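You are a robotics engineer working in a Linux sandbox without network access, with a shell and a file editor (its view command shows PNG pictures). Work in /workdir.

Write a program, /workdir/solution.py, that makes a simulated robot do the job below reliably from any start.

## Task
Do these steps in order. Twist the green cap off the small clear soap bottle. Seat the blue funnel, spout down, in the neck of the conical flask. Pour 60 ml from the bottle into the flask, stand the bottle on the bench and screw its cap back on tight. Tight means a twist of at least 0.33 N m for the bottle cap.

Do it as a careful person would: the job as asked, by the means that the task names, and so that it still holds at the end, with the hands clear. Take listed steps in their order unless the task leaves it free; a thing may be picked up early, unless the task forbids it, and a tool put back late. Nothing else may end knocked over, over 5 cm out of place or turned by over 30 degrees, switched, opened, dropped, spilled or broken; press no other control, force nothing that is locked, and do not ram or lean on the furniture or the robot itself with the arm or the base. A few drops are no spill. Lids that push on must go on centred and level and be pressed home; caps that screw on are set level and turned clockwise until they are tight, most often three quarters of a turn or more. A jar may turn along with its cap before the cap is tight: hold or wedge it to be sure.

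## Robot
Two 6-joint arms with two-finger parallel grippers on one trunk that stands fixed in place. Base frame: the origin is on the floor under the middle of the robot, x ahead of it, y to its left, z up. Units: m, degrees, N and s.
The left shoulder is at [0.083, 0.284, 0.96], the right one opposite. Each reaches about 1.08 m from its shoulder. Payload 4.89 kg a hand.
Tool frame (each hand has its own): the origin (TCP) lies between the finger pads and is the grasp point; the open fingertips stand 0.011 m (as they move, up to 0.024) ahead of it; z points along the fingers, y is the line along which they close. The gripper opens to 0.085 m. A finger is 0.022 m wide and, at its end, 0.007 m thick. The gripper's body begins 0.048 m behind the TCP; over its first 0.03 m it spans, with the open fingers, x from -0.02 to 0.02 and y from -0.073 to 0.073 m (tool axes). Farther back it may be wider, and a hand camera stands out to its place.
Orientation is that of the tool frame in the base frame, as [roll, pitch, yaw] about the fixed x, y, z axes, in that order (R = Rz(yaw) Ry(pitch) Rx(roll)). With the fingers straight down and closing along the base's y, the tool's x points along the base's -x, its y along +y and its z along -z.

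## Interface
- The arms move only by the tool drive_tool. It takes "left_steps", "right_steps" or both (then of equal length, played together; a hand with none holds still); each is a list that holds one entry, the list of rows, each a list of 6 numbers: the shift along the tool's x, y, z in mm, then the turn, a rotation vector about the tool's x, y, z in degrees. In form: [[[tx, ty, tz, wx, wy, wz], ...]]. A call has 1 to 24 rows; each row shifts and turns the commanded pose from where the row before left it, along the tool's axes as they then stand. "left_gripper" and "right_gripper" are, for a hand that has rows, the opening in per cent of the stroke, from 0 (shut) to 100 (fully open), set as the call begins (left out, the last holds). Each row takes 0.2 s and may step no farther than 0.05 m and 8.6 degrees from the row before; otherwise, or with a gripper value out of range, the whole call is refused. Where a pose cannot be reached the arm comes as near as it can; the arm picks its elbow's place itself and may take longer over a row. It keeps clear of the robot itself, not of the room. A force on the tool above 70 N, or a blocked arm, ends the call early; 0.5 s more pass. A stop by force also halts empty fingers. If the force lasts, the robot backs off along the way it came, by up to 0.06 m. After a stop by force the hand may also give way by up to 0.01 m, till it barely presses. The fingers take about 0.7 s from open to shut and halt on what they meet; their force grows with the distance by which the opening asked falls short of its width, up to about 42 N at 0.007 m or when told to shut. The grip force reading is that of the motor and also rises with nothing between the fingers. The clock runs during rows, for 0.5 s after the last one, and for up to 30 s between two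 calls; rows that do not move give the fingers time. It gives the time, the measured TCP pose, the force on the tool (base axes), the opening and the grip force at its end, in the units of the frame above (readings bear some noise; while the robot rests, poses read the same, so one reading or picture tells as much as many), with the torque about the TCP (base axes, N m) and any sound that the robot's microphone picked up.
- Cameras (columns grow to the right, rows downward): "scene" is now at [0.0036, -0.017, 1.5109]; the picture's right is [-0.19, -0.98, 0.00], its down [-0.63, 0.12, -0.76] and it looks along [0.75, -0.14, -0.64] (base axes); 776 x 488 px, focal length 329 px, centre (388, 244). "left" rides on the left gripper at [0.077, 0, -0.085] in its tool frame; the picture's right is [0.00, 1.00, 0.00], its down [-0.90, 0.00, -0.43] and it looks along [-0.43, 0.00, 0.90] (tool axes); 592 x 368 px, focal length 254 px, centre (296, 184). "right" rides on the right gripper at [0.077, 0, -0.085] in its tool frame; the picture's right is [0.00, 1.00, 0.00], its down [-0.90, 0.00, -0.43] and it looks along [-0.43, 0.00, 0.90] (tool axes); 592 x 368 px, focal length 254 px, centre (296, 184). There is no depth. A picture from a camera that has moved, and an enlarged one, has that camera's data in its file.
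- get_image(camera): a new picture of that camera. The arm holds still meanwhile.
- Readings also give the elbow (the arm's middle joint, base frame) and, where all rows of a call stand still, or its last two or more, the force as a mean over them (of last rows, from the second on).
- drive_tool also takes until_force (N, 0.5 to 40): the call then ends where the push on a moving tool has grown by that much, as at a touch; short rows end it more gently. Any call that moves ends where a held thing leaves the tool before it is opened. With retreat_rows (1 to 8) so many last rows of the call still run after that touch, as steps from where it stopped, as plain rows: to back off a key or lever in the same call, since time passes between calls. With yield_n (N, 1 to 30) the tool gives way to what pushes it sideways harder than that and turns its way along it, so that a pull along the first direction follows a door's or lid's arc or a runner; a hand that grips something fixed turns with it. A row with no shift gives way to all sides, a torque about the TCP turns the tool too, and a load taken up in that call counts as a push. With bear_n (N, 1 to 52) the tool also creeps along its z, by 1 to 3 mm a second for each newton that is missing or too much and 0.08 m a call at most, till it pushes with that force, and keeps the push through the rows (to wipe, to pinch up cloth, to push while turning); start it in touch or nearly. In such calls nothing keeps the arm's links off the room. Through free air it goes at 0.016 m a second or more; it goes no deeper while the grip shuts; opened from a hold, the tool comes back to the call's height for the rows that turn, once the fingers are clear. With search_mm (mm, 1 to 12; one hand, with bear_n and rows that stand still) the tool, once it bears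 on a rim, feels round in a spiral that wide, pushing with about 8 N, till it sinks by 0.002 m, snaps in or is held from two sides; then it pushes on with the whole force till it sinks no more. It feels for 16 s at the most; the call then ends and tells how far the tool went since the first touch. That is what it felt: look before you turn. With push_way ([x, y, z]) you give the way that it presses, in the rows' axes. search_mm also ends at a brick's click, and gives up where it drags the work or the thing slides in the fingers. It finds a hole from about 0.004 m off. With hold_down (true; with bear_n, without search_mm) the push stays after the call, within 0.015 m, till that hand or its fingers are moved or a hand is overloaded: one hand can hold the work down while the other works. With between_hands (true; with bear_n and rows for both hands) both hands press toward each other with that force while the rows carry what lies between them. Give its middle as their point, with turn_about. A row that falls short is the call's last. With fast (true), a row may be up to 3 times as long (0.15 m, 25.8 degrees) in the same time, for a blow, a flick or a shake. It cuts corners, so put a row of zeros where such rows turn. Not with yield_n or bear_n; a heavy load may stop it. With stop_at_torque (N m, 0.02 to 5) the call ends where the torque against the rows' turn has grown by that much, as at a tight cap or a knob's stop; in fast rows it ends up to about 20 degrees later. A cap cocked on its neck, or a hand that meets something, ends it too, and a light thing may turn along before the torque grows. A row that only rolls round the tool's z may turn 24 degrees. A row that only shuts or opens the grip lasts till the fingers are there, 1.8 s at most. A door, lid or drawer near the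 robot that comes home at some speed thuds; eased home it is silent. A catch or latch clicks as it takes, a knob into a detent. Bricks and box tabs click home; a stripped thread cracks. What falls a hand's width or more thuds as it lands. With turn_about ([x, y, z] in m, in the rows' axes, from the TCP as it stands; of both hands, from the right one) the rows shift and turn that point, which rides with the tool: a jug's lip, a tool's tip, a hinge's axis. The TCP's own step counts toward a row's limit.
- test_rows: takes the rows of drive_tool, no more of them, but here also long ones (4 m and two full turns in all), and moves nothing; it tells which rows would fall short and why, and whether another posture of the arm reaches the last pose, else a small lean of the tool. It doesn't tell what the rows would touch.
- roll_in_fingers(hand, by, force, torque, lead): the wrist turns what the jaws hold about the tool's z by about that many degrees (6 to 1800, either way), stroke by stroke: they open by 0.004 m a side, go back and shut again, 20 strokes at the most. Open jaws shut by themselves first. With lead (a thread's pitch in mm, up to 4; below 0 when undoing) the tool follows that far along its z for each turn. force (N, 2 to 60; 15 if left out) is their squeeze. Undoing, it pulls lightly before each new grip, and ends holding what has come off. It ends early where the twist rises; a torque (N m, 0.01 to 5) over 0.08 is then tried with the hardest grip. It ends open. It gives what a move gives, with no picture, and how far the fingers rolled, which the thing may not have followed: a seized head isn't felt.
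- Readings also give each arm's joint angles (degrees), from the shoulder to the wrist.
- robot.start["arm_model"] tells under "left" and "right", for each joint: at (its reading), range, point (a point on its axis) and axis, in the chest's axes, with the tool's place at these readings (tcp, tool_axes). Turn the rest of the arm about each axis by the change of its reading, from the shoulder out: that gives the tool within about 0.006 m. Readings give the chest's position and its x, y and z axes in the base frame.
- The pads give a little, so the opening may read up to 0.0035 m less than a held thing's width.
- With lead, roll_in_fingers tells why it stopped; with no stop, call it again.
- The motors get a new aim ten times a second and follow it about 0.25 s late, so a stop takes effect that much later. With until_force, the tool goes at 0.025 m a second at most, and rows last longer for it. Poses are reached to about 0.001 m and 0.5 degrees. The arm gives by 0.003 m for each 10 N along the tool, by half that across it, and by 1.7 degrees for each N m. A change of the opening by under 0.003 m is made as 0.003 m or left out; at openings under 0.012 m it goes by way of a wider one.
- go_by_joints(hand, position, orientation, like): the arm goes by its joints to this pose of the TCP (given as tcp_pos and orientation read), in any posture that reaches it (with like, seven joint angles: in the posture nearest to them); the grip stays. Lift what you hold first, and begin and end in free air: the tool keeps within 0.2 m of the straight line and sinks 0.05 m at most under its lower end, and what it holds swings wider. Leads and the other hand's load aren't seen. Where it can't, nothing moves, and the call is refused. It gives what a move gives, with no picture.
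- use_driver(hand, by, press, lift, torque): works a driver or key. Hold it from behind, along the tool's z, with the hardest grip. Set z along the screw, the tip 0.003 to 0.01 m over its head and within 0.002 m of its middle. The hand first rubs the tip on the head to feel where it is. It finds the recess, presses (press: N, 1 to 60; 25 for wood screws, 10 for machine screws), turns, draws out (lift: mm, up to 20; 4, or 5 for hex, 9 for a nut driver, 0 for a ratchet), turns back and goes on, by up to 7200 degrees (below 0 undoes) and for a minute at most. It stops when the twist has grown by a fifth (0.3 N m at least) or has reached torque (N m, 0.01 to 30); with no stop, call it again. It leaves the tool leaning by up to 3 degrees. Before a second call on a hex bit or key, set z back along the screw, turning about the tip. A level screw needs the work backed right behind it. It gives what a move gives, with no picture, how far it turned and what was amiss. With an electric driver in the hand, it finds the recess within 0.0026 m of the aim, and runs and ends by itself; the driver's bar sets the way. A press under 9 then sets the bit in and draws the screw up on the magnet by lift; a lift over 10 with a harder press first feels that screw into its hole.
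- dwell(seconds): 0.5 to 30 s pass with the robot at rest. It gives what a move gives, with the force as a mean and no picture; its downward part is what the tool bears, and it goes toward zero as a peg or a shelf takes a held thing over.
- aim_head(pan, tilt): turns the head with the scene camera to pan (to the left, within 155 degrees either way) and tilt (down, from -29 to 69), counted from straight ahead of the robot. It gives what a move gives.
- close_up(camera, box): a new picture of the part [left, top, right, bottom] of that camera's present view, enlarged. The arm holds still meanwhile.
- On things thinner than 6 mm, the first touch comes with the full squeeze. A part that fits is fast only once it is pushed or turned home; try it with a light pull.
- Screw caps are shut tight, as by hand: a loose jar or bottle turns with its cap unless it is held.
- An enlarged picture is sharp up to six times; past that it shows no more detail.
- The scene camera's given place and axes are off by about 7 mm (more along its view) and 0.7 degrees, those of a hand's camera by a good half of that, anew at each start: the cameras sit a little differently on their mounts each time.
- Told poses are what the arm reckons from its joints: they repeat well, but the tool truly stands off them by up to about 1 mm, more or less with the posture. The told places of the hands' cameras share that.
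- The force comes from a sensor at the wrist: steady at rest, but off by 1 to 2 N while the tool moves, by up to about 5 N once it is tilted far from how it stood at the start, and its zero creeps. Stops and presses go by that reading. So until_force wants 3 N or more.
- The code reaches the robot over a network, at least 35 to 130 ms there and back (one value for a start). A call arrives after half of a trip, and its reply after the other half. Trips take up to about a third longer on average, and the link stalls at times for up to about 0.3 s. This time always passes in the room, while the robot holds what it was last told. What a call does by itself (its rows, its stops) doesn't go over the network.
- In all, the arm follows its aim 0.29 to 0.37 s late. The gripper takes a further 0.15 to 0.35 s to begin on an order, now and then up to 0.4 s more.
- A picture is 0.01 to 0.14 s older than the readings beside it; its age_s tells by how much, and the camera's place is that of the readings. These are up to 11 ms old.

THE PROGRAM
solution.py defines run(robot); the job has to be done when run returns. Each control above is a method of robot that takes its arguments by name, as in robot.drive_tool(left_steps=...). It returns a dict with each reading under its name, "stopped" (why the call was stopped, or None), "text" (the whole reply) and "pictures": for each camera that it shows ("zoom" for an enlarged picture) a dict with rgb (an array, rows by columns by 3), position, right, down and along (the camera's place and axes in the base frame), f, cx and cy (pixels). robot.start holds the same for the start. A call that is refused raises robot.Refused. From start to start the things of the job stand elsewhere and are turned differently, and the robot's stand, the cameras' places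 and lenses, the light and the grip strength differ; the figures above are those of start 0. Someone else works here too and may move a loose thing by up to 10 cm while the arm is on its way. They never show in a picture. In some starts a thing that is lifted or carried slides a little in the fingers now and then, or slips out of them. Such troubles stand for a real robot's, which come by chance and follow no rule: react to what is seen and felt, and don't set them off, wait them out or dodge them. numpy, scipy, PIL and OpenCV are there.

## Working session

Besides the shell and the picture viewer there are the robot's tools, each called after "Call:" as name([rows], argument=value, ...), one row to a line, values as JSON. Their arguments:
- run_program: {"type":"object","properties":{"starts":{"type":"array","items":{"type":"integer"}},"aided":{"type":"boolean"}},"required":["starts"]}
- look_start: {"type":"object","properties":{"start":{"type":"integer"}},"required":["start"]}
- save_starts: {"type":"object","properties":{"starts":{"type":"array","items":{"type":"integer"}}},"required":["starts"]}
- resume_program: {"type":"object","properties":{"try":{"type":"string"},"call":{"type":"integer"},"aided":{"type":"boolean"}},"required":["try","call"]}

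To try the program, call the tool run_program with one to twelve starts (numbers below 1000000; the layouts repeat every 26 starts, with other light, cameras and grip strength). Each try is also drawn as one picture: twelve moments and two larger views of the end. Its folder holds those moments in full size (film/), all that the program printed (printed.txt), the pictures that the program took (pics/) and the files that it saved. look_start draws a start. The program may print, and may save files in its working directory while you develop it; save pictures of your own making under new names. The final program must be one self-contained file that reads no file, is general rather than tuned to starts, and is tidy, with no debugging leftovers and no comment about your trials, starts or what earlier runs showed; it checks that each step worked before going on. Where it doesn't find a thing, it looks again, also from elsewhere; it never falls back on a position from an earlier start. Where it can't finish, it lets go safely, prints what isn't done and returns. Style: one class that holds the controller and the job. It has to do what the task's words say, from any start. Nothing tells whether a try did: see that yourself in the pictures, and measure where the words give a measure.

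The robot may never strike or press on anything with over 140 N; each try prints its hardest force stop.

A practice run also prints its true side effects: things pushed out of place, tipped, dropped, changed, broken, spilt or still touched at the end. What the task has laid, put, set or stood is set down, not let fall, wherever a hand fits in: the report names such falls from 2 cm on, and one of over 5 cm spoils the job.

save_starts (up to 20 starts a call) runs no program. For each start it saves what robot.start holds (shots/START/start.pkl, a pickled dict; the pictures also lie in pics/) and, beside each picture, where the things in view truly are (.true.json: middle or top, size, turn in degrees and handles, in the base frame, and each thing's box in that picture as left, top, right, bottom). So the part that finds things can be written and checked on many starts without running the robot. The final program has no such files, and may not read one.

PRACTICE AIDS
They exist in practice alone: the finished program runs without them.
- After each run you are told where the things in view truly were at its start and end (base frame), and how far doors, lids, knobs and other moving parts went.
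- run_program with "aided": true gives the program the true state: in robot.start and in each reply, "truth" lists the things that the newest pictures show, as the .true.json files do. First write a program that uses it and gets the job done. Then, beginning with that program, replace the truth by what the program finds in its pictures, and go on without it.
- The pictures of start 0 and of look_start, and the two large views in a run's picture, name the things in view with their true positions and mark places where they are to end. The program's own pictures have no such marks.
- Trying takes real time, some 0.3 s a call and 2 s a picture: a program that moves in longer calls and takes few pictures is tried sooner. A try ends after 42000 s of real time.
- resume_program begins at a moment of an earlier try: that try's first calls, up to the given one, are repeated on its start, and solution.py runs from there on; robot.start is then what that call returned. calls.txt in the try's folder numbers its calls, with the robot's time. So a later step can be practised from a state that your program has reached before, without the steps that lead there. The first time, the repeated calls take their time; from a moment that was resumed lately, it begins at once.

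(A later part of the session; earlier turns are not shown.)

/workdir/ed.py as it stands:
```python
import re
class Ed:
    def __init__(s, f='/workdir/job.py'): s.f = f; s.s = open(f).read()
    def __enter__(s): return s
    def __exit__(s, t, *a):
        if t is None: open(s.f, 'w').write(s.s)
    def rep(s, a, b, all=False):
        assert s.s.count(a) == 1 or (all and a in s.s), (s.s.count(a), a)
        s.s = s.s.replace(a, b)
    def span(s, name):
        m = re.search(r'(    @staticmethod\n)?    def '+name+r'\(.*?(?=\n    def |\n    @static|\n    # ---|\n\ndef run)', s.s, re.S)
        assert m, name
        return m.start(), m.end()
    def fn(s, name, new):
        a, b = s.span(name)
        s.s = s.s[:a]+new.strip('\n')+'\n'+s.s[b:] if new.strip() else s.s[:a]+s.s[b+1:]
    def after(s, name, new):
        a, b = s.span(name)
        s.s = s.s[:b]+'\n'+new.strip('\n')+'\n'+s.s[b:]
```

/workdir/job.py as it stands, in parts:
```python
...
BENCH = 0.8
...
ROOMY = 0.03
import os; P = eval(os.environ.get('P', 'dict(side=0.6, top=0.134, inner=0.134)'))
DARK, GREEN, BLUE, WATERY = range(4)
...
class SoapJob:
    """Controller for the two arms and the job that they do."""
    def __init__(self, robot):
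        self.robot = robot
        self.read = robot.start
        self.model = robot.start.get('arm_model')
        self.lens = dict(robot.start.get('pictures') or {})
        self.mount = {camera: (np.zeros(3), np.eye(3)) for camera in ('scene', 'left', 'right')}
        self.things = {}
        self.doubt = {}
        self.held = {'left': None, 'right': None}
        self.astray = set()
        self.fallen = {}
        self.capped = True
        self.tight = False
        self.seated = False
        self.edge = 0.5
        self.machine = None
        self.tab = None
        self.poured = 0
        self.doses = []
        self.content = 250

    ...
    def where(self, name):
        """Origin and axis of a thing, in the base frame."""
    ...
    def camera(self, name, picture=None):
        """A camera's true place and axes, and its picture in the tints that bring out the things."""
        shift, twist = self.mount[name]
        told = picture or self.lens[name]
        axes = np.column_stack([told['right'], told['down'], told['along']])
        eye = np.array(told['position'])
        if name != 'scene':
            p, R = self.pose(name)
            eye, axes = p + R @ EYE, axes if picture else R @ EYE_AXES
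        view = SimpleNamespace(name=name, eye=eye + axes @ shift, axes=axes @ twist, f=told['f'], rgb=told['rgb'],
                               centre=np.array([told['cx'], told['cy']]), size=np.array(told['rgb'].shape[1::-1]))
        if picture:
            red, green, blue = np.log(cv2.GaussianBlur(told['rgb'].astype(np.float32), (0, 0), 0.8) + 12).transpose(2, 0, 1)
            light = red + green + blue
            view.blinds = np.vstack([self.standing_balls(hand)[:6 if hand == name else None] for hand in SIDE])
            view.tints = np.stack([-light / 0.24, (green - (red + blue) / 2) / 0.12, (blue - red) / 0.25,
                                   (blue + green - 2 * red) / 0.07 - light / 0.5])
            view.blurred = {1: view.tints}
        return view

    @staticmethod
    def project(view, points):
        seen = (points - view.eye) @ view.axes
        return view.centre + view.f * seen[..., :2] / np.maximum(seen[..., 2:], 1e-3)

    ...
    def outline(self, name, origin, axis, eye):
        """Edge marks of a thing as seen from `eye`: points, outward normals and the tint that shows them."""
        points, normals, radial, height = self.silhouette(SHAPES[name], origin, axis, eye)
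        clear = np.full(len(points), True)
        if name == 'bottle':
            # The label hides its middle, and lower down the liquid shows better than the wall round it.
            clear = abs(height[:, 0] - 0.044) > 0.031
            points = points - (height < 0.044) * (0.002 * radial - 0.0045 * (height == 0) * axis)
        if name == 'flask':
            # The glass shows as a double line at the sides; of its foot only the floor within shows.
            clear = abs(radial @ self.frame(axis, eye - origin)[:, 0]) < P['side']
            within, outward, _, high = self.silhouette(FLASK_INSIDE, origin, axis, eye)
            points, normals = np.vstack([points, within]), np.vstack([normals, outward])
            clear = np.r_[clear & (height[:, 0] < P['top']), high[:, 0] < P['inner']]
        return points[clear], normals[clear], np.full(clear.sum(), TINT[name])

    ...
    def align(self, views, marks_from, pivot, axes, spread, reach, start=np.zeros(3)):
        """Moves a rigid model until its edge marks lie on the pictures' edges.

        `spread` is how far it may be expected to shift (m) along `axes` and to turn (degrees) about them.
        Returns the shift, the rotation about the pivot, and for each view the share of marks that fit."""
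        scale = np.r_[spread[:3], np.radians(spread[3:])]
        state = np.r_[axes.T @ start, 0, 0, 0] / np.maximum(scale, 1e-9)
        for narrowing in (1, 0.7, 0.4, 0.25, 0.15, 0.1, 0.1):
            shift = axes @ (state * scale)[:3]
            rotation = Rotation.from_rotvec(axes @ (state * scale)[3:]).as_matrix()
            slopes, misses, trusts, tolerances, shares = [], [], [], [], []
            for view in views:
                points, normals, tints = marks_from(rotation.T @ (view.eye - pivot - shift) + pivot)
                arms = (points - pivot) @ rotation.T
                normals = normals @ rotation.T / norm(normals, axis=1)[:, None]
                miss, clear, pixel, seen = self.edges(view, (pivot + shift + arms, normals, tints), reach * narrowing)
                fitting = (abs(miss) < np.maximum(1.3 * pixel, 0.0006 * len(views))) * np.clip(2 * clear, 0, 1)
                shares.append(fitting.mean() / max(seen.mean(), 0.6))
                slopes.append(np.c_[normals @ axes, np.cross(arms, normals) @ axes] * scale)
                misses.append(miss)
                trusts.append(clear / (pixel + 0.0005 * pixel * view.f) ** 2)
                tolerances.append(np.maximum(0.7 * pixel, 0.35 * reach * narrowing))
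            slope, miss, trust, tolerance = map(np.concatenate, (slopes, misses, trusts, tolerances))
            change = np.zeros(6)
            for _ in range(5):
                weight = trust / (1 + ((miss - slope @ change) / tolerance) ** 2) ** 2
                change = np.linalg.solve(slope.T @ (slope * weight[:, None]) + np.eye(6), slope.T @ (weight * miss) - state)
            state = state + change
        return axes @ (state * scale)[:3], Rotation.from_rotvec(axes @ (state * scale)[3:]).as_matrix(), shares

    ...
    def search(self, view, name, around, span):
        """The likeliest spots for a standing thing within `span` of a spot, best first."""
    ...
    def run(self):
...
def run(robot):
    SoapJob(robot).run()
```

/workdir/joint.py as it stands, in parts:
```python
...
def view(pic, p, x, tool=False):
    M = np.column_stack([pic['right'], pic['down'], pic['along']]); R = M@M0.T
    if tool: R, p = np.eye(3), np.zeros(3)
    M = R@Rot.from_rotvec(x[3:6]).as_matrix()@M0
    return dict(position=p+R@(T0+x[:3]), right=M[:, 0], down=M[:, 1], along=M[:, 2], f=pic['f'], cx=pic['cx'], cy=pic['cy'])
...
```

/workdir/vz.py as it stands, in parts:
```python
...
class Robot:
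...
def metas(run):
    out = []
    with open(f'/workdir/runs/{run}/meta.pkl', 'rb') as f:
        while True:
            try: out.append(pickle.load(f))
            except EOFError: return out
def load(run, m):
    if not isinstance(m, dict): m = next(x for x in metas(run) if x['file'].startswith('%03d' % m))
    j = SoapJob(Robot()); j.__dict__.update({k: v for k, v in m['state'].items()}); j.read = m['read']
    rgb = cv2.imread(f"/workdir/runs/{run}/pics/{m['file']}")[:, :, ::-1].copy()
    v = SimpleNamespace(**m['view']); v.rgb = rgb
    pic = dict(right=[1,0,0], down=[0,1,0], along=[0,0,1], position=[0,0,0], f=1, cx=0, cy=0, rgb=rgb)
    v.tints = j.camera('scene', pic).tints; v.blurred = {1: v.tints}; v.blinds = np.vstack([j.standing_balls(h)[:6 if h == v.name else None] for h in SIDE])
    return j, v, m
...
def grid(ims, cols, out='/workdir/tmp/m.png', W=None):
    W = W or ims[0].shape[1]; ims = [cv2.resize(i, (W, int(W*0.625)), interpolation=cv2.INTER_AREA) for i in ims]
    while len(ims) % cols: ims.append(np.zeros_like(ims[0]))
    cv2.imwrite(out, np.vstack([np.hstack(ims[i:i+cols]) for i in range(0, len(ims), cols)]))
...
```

View /workdir/tmp/m.png

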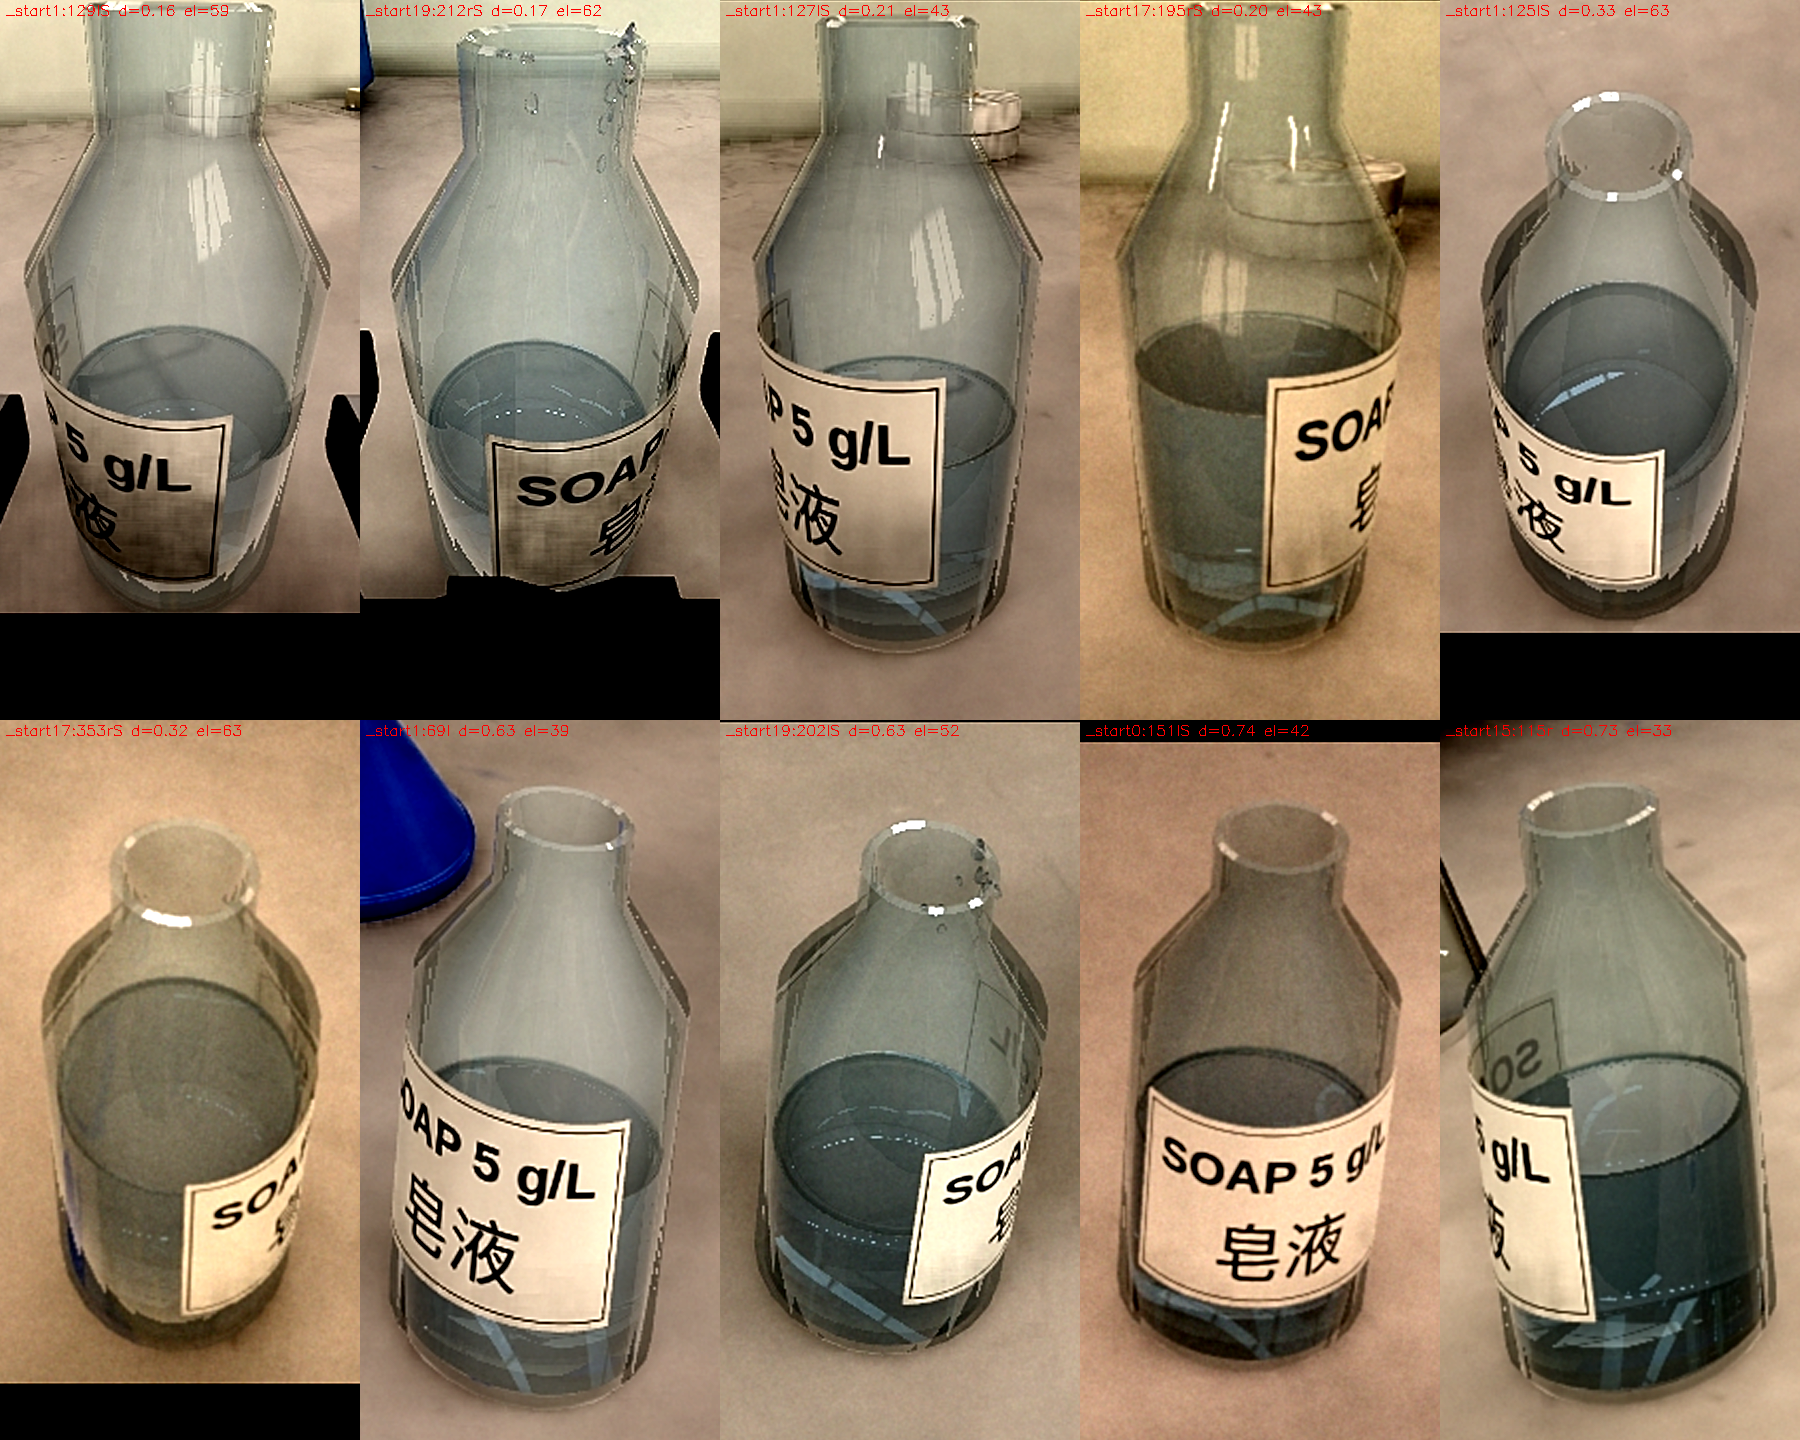

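```bash
cd /workdir; cat > t.py <<'E'
from ed import Ed
with Ed() as e:
    e.rep('''            clear = abs(height[:, 0] - 0.044) > 0.031
            points = points - (height < 0.044) * (0.002 * radial - 0.0045 * (height == 0) * axis)
''','''            clear = abs(height[:, 0] - 0.044) > 0.031
            within = points - (0.002 * radial - 0.0045 * (height == 0) * axis)
            points, normals = np.vstack([points, within]), np.vstack([normals, normals])
            clear = np.r_[clear & (height[:, 0] >= P['outer']), clear & (height[:, 0] < P['liquid'])]
''')
    e.rep("P = eval(os.environ.get('P', 'dict(side=0.6, top=0.134, inner=0.134)'))", "P = dict(side=0.6, top=0.134, inner=0.134, outer=0.044, liquid=0.044, fold=99, dark=99, tol=0.0006); P.update(eval('dict(%s)' % os.environ.get('P', '')))")
    e.rep('''            view.blurred = {1: view.tints}
''','''            view.blurred = {1: view.tints}
            if name in self.plain:
                for tint, k in ((WATERY, 'fold'), (DARK, 'dark')):
                    view.tints[tint] = -abs(view.tints[tint] - self.plain[name][tint] - P[k])
''')
    e.rep("        self.doubt = {}\n", "        self.doubt = {}\n        self.plain = {}\n")
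    e.rep("np.maximum(1.3 * pixel, 0.0006 * len(views))", "np.maximum(1.3 * pixel, P['tol'] * len(views))")
with Ed('/workdir/vz.py') as e:
    e.rep("    v.tints = j.camera('scene', pic).tints;", "    j.plain = {'scene': plain(run)[v.name]}\n    v.tints = j.camera('scene', pic).tints;")
    e.rep("def load(run, m):", '''_pl = {}
def plain(run):
    if run not in _pl:
        s = pickle.load(open(f"/workdir/shots/{run.split('start')[1]}/start.pkl", 'rb')); r = Robot(); r.start = s; j = SoapJob(r); _pl[run] = {}
        for c in j.mount:
            v = j.camera(c, s['pictures'][c]); u = j.project(v, j.grid(4, 8, 0)*0.025+[0.86, 0.05, BENCH]).astype(int); u = u[np.all((u >= 0) & (u < v.size), 1)]
            t = v.tints[:, u[:, 1], u[:, 0]]; _pl[run][c] = np.median(t[:, t[0] < np.median(t[0])+0.5], axis=1)
    return _pl[run]
def load(run, m):''')
E
python t.py; run(){ echo "$1 $(P=$1 python ev2.py bottle 6 | grep -A1 "TRUE\|FALSE\|^mah" | grep -v "^--" | cut -c1-90 | sed -n '1p;4p;5p' | tr '\n' ' ')"; }; (run ""; run "outer=0,liquid=0"; run "outer=0";  run "outer=0,liquid=0.2"; ) > tmp/a1 & (run "fold=6"; run "fold=8,outer=0,liquid=0"; run "fold=8,outer=0"; run "fold=8,outer=0,tol=0.0009") > tmp/a2; wait; cat tmp/a1 tmp/a2
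```

```text
 TRUE 176 [0.335  0.42   0.6175 0.69  ]    20_start9:173rS d=1.05 el=22 sh 0.44 (old 0.44) () al 167.1 ac -0.7 mah nan mah [0.7 1.7 5. ] along 0.2 2.6 across 1.4 
outer=0,liquid=0 TRUE 176 [0.285 0.41  0.58  0.675]    20_start7:97r d=1.00 el=24 sh 0.41 (old 0.45) () al 186.9 ac -52.6 mah nan mah [0.9 2.  3.2] along 1.5 3.0 across 1.4 
outer=0 TRUE 176 [0.2975 0.42   0.54   0.61  ]    20_start7:97r d=1.00 el=24 sh 0.43 (old 0.45) () al 186.6 ac -55.2 mah nan mah [0.6 1.6 7.9] along 0.6 3.1 across 1.2 
outer=0,liquid=0.2 TRUE 176 [0.23  0.325 0.52  0.6  ]    20_start7:97r d=1.00 el=24 sh 0.41 (old 0.45) () al 187.5 ac -54.3 mah nan mah [0.6 1.6 2.5] along 0.2 2.1 across 1.3 
fold=6 TRUE 176 [0.5175 0.57   0.64   0.71  ]    20_start7:99r d=0.96 el=25 sh 0.4 (old 0.35) () al 145.6 ac -0.4 mah nan mah [0.6 1.8 5. ] along -0.0 2.7 across 1.3 
fold=8,outer=0,liquid=0 TRUE 176 [0.5375 0.565  0.62   0.68  ]    20_start9:173rS d=1.06 el=22 sh 0.48 (old 0.44) () al 180.6 ac -2.5 mah nan mah [0.9 2.  3.2] along 1.7 3.3 across 1.4 
fold=8,outer=0 TRUE 176 [0.4475 0.51   0.58   0.64  ]    20_start7:98r d=0.97 el=24 sh 0.42 (old 0.46) () al 160.5 ac -54.2 mah nan mah [0.6 1.6 7.9] along 0.6 3.2 across 1.2 
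fold=8,outer=0,tol=0.0009 TRUE 176 [0.55  0.625 0.72  0.77 ]    20_start7:98r d=0.97 el=24 sh 0.56 (old 0.46) () al 160.5 ac -54.2 mah nan mah [0.6 1.7 7.9] along 0.8 3.6 across 1.3 
```

```bash
cd /workdir; run(){ echo "$2 $(P=$2 python ev2.py $1 6 | grep -A1 "TRUE\|FALSE\|^mah" | grep -v "^--" | cut -c1-90 | sed -n '1p;4p;5p' | sed 's/(old.*al/al/' | tr '\n' ' ')"; }; (run bottle "fold=5"; run bottle fold=7; run bottle "fold=6,tol=0.0008";  run bottle "fold=6,outer=0,liquid=0.2"; run bottle "fold=6,outer=0,liquid=0.2,tol=0.0008";  run bottle "fold=6,liquid=0.2,tol=0.0008" ) > tmp/a1 & (run flask "dark=99"; run flask dark=4; run flask dark=6; run flask dark=8; run flask tol=0.0008; run flask tol=0.0008,top=0.136 ) > tmp/a2; wait; cat tmp/a1 tmp/a2
```

```text
fold=5 TRUE 176 [0.51  0.575 0.65  0.72 ]    20_start7:99r d=0.96 el=25 sh 0.4 al 145.6 ac -0.4 mah nan mah [0.6 1.7 5. ] along -0.0 2.6 across 1.3 
fold=7 TRUE 176 [0.51  0.565 0.64  0.715]    20_start7:99r d=0.96 el=25 sh 0.4 al 145.6 ac -0.4 mah nan mah [0.6 1.8 5. ] along -0.1 2.7 across 1.3 
fold=6,tol=0.0008 TRUE 176 [0.58 0.66 0.73 0.79]    20_start7:99r d=0.96 el=25 sh 0.42 al 145.6 ac -0.4 mah nan mah [0.6 1.8 5. ] along -0.0 2.8 across 1.3 
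fold=6,outer=0,liquid=0.2 TRUE 176 [0.425 0.49  0.55  0.6  ]    20_start7:98r d=0.97 el=24 sh 0.36 al 159.6 ac -54.7 mah nan mah [0.6 1.5 2.5] along 0.2 2.3 across 1.2 
fold=6,outer=0,liquid=0.2,tol=0.0008 TRUE 176 [0.4675 0.55   0.64   0.7   ]    20_start7:98r d=0.97 el=24 sh 0.4 al 159.6 ac -54.7 mah nan mah [0.6 1.5 2.5] along 0.2 2.4 across 1.2 
fold=6,liquid=0.2,tol=0.0008 TRUE 176 [0.5   0.535 0.7   0.75 ]    20_start9:173rS d=1.06 el=22 sh 0.44 al 172.3 ac -6.7 mah nan mah [0.7 1.8 3.5] along -0.4 2.6 across 1.3 
dark=99 TRUE 174 [0.233  0.393  0.5725 0.75  ]    20_start5:23r d=0.80 el=30 sh 0.66 al -21.8 ac -3.1 mah nan mah [0.7 1.5 5.2] along -0.3 3.6 across 1.6 
dark=4 TRUE 174 [0.21  0.286 0.41  0.48 ]    20_start5:23r d=0.80 el=30 sh 0.67 al -30.7 ac -5.0 mah nan mah [0.8 1.6 5.1] along -0.7 4.8 across 1.8 
dark=6 TRUE 174 [0.2465 0.363  0.46   0.63  ]    20_start5:23r d=0.81 el=30 sh 0.54 al -20.7 ac -4.1 mah nan mah [0.7 1.5 5.3] along -0.1 3.8 across 1.7 
dark=8 TRUE 174 [0.2665 0.37   0.5425 0.72  ]    20_start5:23r d=0.80 el=30 sh 0.64 al -22.0 ac -3.1 mah nan mah [0.7 1.5 5.3] along -0.4 3.6 across 1.7 
tol=0.0008 TRUE 174 [0.233  0.402  0.6225 0.785 ]    20_start5:23r d=0.80 el=30 sh 0.7 al -21.8 ac -3.1 mah nan mah [0.7 1.5 5.2] along -0.3 3.7 across 1.6 
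tol=0.0008,top=0.136 TRUE 174 [0.2365 0.443  0.635  0.78  ]    20_start5:23r d=0.80 el=30 sh 0.68 al -21.8 ac -3.1 mah nan mah [0.7 1.5 5.2] along -0.3 3.5 across 1.6 
```

```bash
cd /workdir; for s in 0 4 5 6 7 11 15 19; do echo $s $(grep -h "# CAP\|early\|# seated" runs/020_start$s/log.txt | sed 's/    # / /; s/np.float64//; s/array//; s/\(\.[0-9][0-9][0-9][0-9]\)[0-9]*/\1/g' | tr '\n' '|'); done; python - <<'E'
from vz import *
for run in sorted(glob.glob('runs/020*'))+sorted(glob.glob('runs/019*')):
    for m in metas(run[5:]):
        if 'set_cap' in m['caller'] and m['view']['name']=='scene':
            j,v,m=load(run[5:],m); print(run,m['n'],((j.where('bottle')[0][:2]-m['truth']['soap bottle']['centre'][:2])*1000).round(1))
E
grep -h "err " runs/020*/log.txt | awk '{$1="";print}' | python -c "
import sys,re,numpy as np
for l in sys.stdin:
    g=re.search(r'\[(.*)\] tilt (\S+) true (\S+)',l); e=np.array(g[1].split(),float)
    if np.linalg.norm(e)>6 or abs(float(g[2])-float(g[3]))>4: print(l.strip())
" | head -50
```

```text
0 119 seat early -0.0006|128 seated (([-0.0016, 0.0045, -0.0012]), (7.0675))|291 cap early 0.0164|292 cap early 0.0047|295 CAP [ 0.002 -0.002 0.0036] 2.8|301 CAP [ 0.0007 -0.0022 0.0025] 2.3|309 seated (([ 0.004 , 0.0048, -0.0054]), (2.4906))|
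4 89 seat early -0.0023|97 seated (([-0.0033, 0.0017, 0.0002]), (0.2292))|211 cap early 0.0144|212 cap early 0.0026|215 CAP [0.0005 0.0011 0.0037] 2.8|221 CAP [-0. 0.0008 0.0012] 3.2|229 seated (([ 0.002 , -0.0017, -0.0018]), (0.8647))|
5 109 seat early -0.0040|118 seated (([-0.0025, -0.0021, -0.0049]), (4.3943))|223 cap early 0.0052|226 CAP [ 0.0008 -0.0002 0.0036] 1.6|233 CAP [-0.0021 0.0002 -0.0001] 3.9|241 seated (([-0.0059, -0.0022, -0.0012]), (6.1698))|
6 107 seat early -0.0008|115 seated (([ 0.0008, -0.0017, 0.0003]), (0.8092))|231 cap early 0.0035|234 CAP [0.0007 0.0012 0.0039] 3.0|240 CAP [-0.0017 0.0011 0.0021] 0.3|248 seated (([-0.0008, -0.0013, -0.0018]), (0.3388))|
7 106 seat early -0.0012|114 seated (([ 0.0004, -0.0017, -0.0009]), (0.3881))|222 cap early 0.0031|225 CAP [-0.0005 -0.0011 0.004 ] 3.6|231 CAP [-0.0019 -0.0005 0.0028] 1.1|239 seated (([-0.0009, -0.0012, -0.0005]), (0.3551))|
11 132 seat early -0.0023|140 seated (([-0.0018, -0.0006, -0.0016]), (1.5502))|253 cap early 0.0036|256 CAP [-0.0007 0.0001 0.0027] 5.5|262 CAP [-0.0017 -0.0001 0.0019] 0.8|270 seated (([-0.0005, -0.0015, -0.0019]), (1.7471))|
15 123 seat early -0.0007|131 seated (([-0.0027, 0.0006, -0.0006]), (0.9729))|253 cap early 0.0042|256 CAP [-0.0004 -0.0001 0.0039] 3.0|263 CAP [-0.0008 0.0003 0.0011] 2.1|271 seated (([-0.0005, -0.0011, -0.0018]), (1.0472))|
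19 107 seat early -0.0002|115 seated (([-0.0007, 0.0004, -0.0019]), (0.4785))|228 cap early 0.0066|231 CAP [ 0.0018 -0.0007 0.0022] 3.9|237 CAP [-0.0012 -0.0005 0.0016] 1.5|245 seated (([-0.0027, 0.0005, -0.0012]), (0.5040))|
# err [-15.4 -1.3 1.9] tilt 89.6 true 90
# err [-11.8 -1.3 -0.9] tilt 90.0 true 90
# err [-10.3 -0.2 -2.1] tilt 91.8 true 91
# err [-7.1 -1.2 -0.9] tilt 178.6 true 178
# err [ 4.7 -0.3 -9. ] tilt 90.9 true 90
# err [ 4. 0.1 -8.9] tilt 90.7 true 90
# err [ 4.1 -0.3 -8.5] tilt 89.3 true 90
# err [ 8. 7.1 -1.2] tilt 179.8 true 180
# err [ 5.9 -0.2 55.2] tilt 1.0 true 0
# err [16.7 45.5 27. ] tilt 60.0 true 61
# err [18.5 30.1 16. ] tilt 63.6 true 64
# err [18.1 24.5 11.8] tilt 66.8 true 68
# err [10.4 -4.9 32. ] tilt 1.9 true 9
# err [-6.4 0.2 7.3] tilt 90.3 true 90
# err [-8.2 -1. 9.2] tilt 91.3 true 90
# err [-7.4 -2.1 7.1] tilt 90.2 true 90
# err [-9.7 -4.9 -0.9] tilt 178.1 true 179
# err [ 6. -1.1 1.9] tilt 64.7 true 64
# err [-8.8 -1.5 -6.5] tilt 90.1 true 90
# err [-6.7 -0.2 -8. ] tilt 89.6 true 90
# err [-4.2 0. -8.3] tilt 90.6 true 91
# err [-1.6 8.4 -0.9] tilt 179.4 true 180
# err [-0.3 -0.7 0.3] tilt 4.7 true 0
# err [ 8.8 0.4 -2.7] tilt 90.5 true 90
# err [10.8 0.1 -4. ] tilt 90.9 true 90
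# err [ 9.7 0.9 -3. ] tilt 88.8 true 89
# err [9.7 1. 1.1] tilt 178.3 true 178
# err [-6.1 1.7 2.4] tilt 68.4 true 69
# err [-7. -0.7 11.2] tilt 89.8 true 90
# err [-5.9 -0.9 10.3] tilt 89.5 true 90
# err [-4.7 -0.3 9.4] tilt 88.9 true 90
# err [-7.9 -6.2 -1.8] tilt 178.7 true 179
# err [ 6.5 -3.8 -0.2] tilt 70.6 true 70
# err [ 6.3 1.8 -1.8] tilt 76.0 true 75
# err [ 3. -1.4 0.6] tilt 6.3 true 0
# err [-9.2 -0.8 -5.3] tilt 89.4 true 90
# err [-8.8 -1.1 -5.3] tilt 90.0 true 90
# err [-9.6 0. -4.8] tilt 89.6 true 90
# err [-5.9 6.1 -3.6] tilt 179.2 true 179
# err [10.2 0.3 -3.3] tilt 58.3 true 59
# err [12.1 0.9 -4.1] tilt 63.4 true 64
# err [11.6 0.8 -3.2] tilt 67.1 true 68
# err [ 9.2 -2.8 -1.8] tilt 68.7 true 70
# err [ 0.8 -2.8 -10.5] tilt 2.7 true 4
# err [ 1.9 -2.1 3.2] tilt 6.9 true 0
# err [-5.4 -3.5 -7.3] tilt 90.3 true 90
# err [-5.9 -3.1 -6.2] tilt 90.1 true 90
# err [-6.9 -2.4 -7.3] tilt 89.0 true 90
# err [-2.1 7.8 -0.7] tilt 179.4 true 179
# err [ 2.1 -0.6 10.3] tilt 89.8 true 90
```

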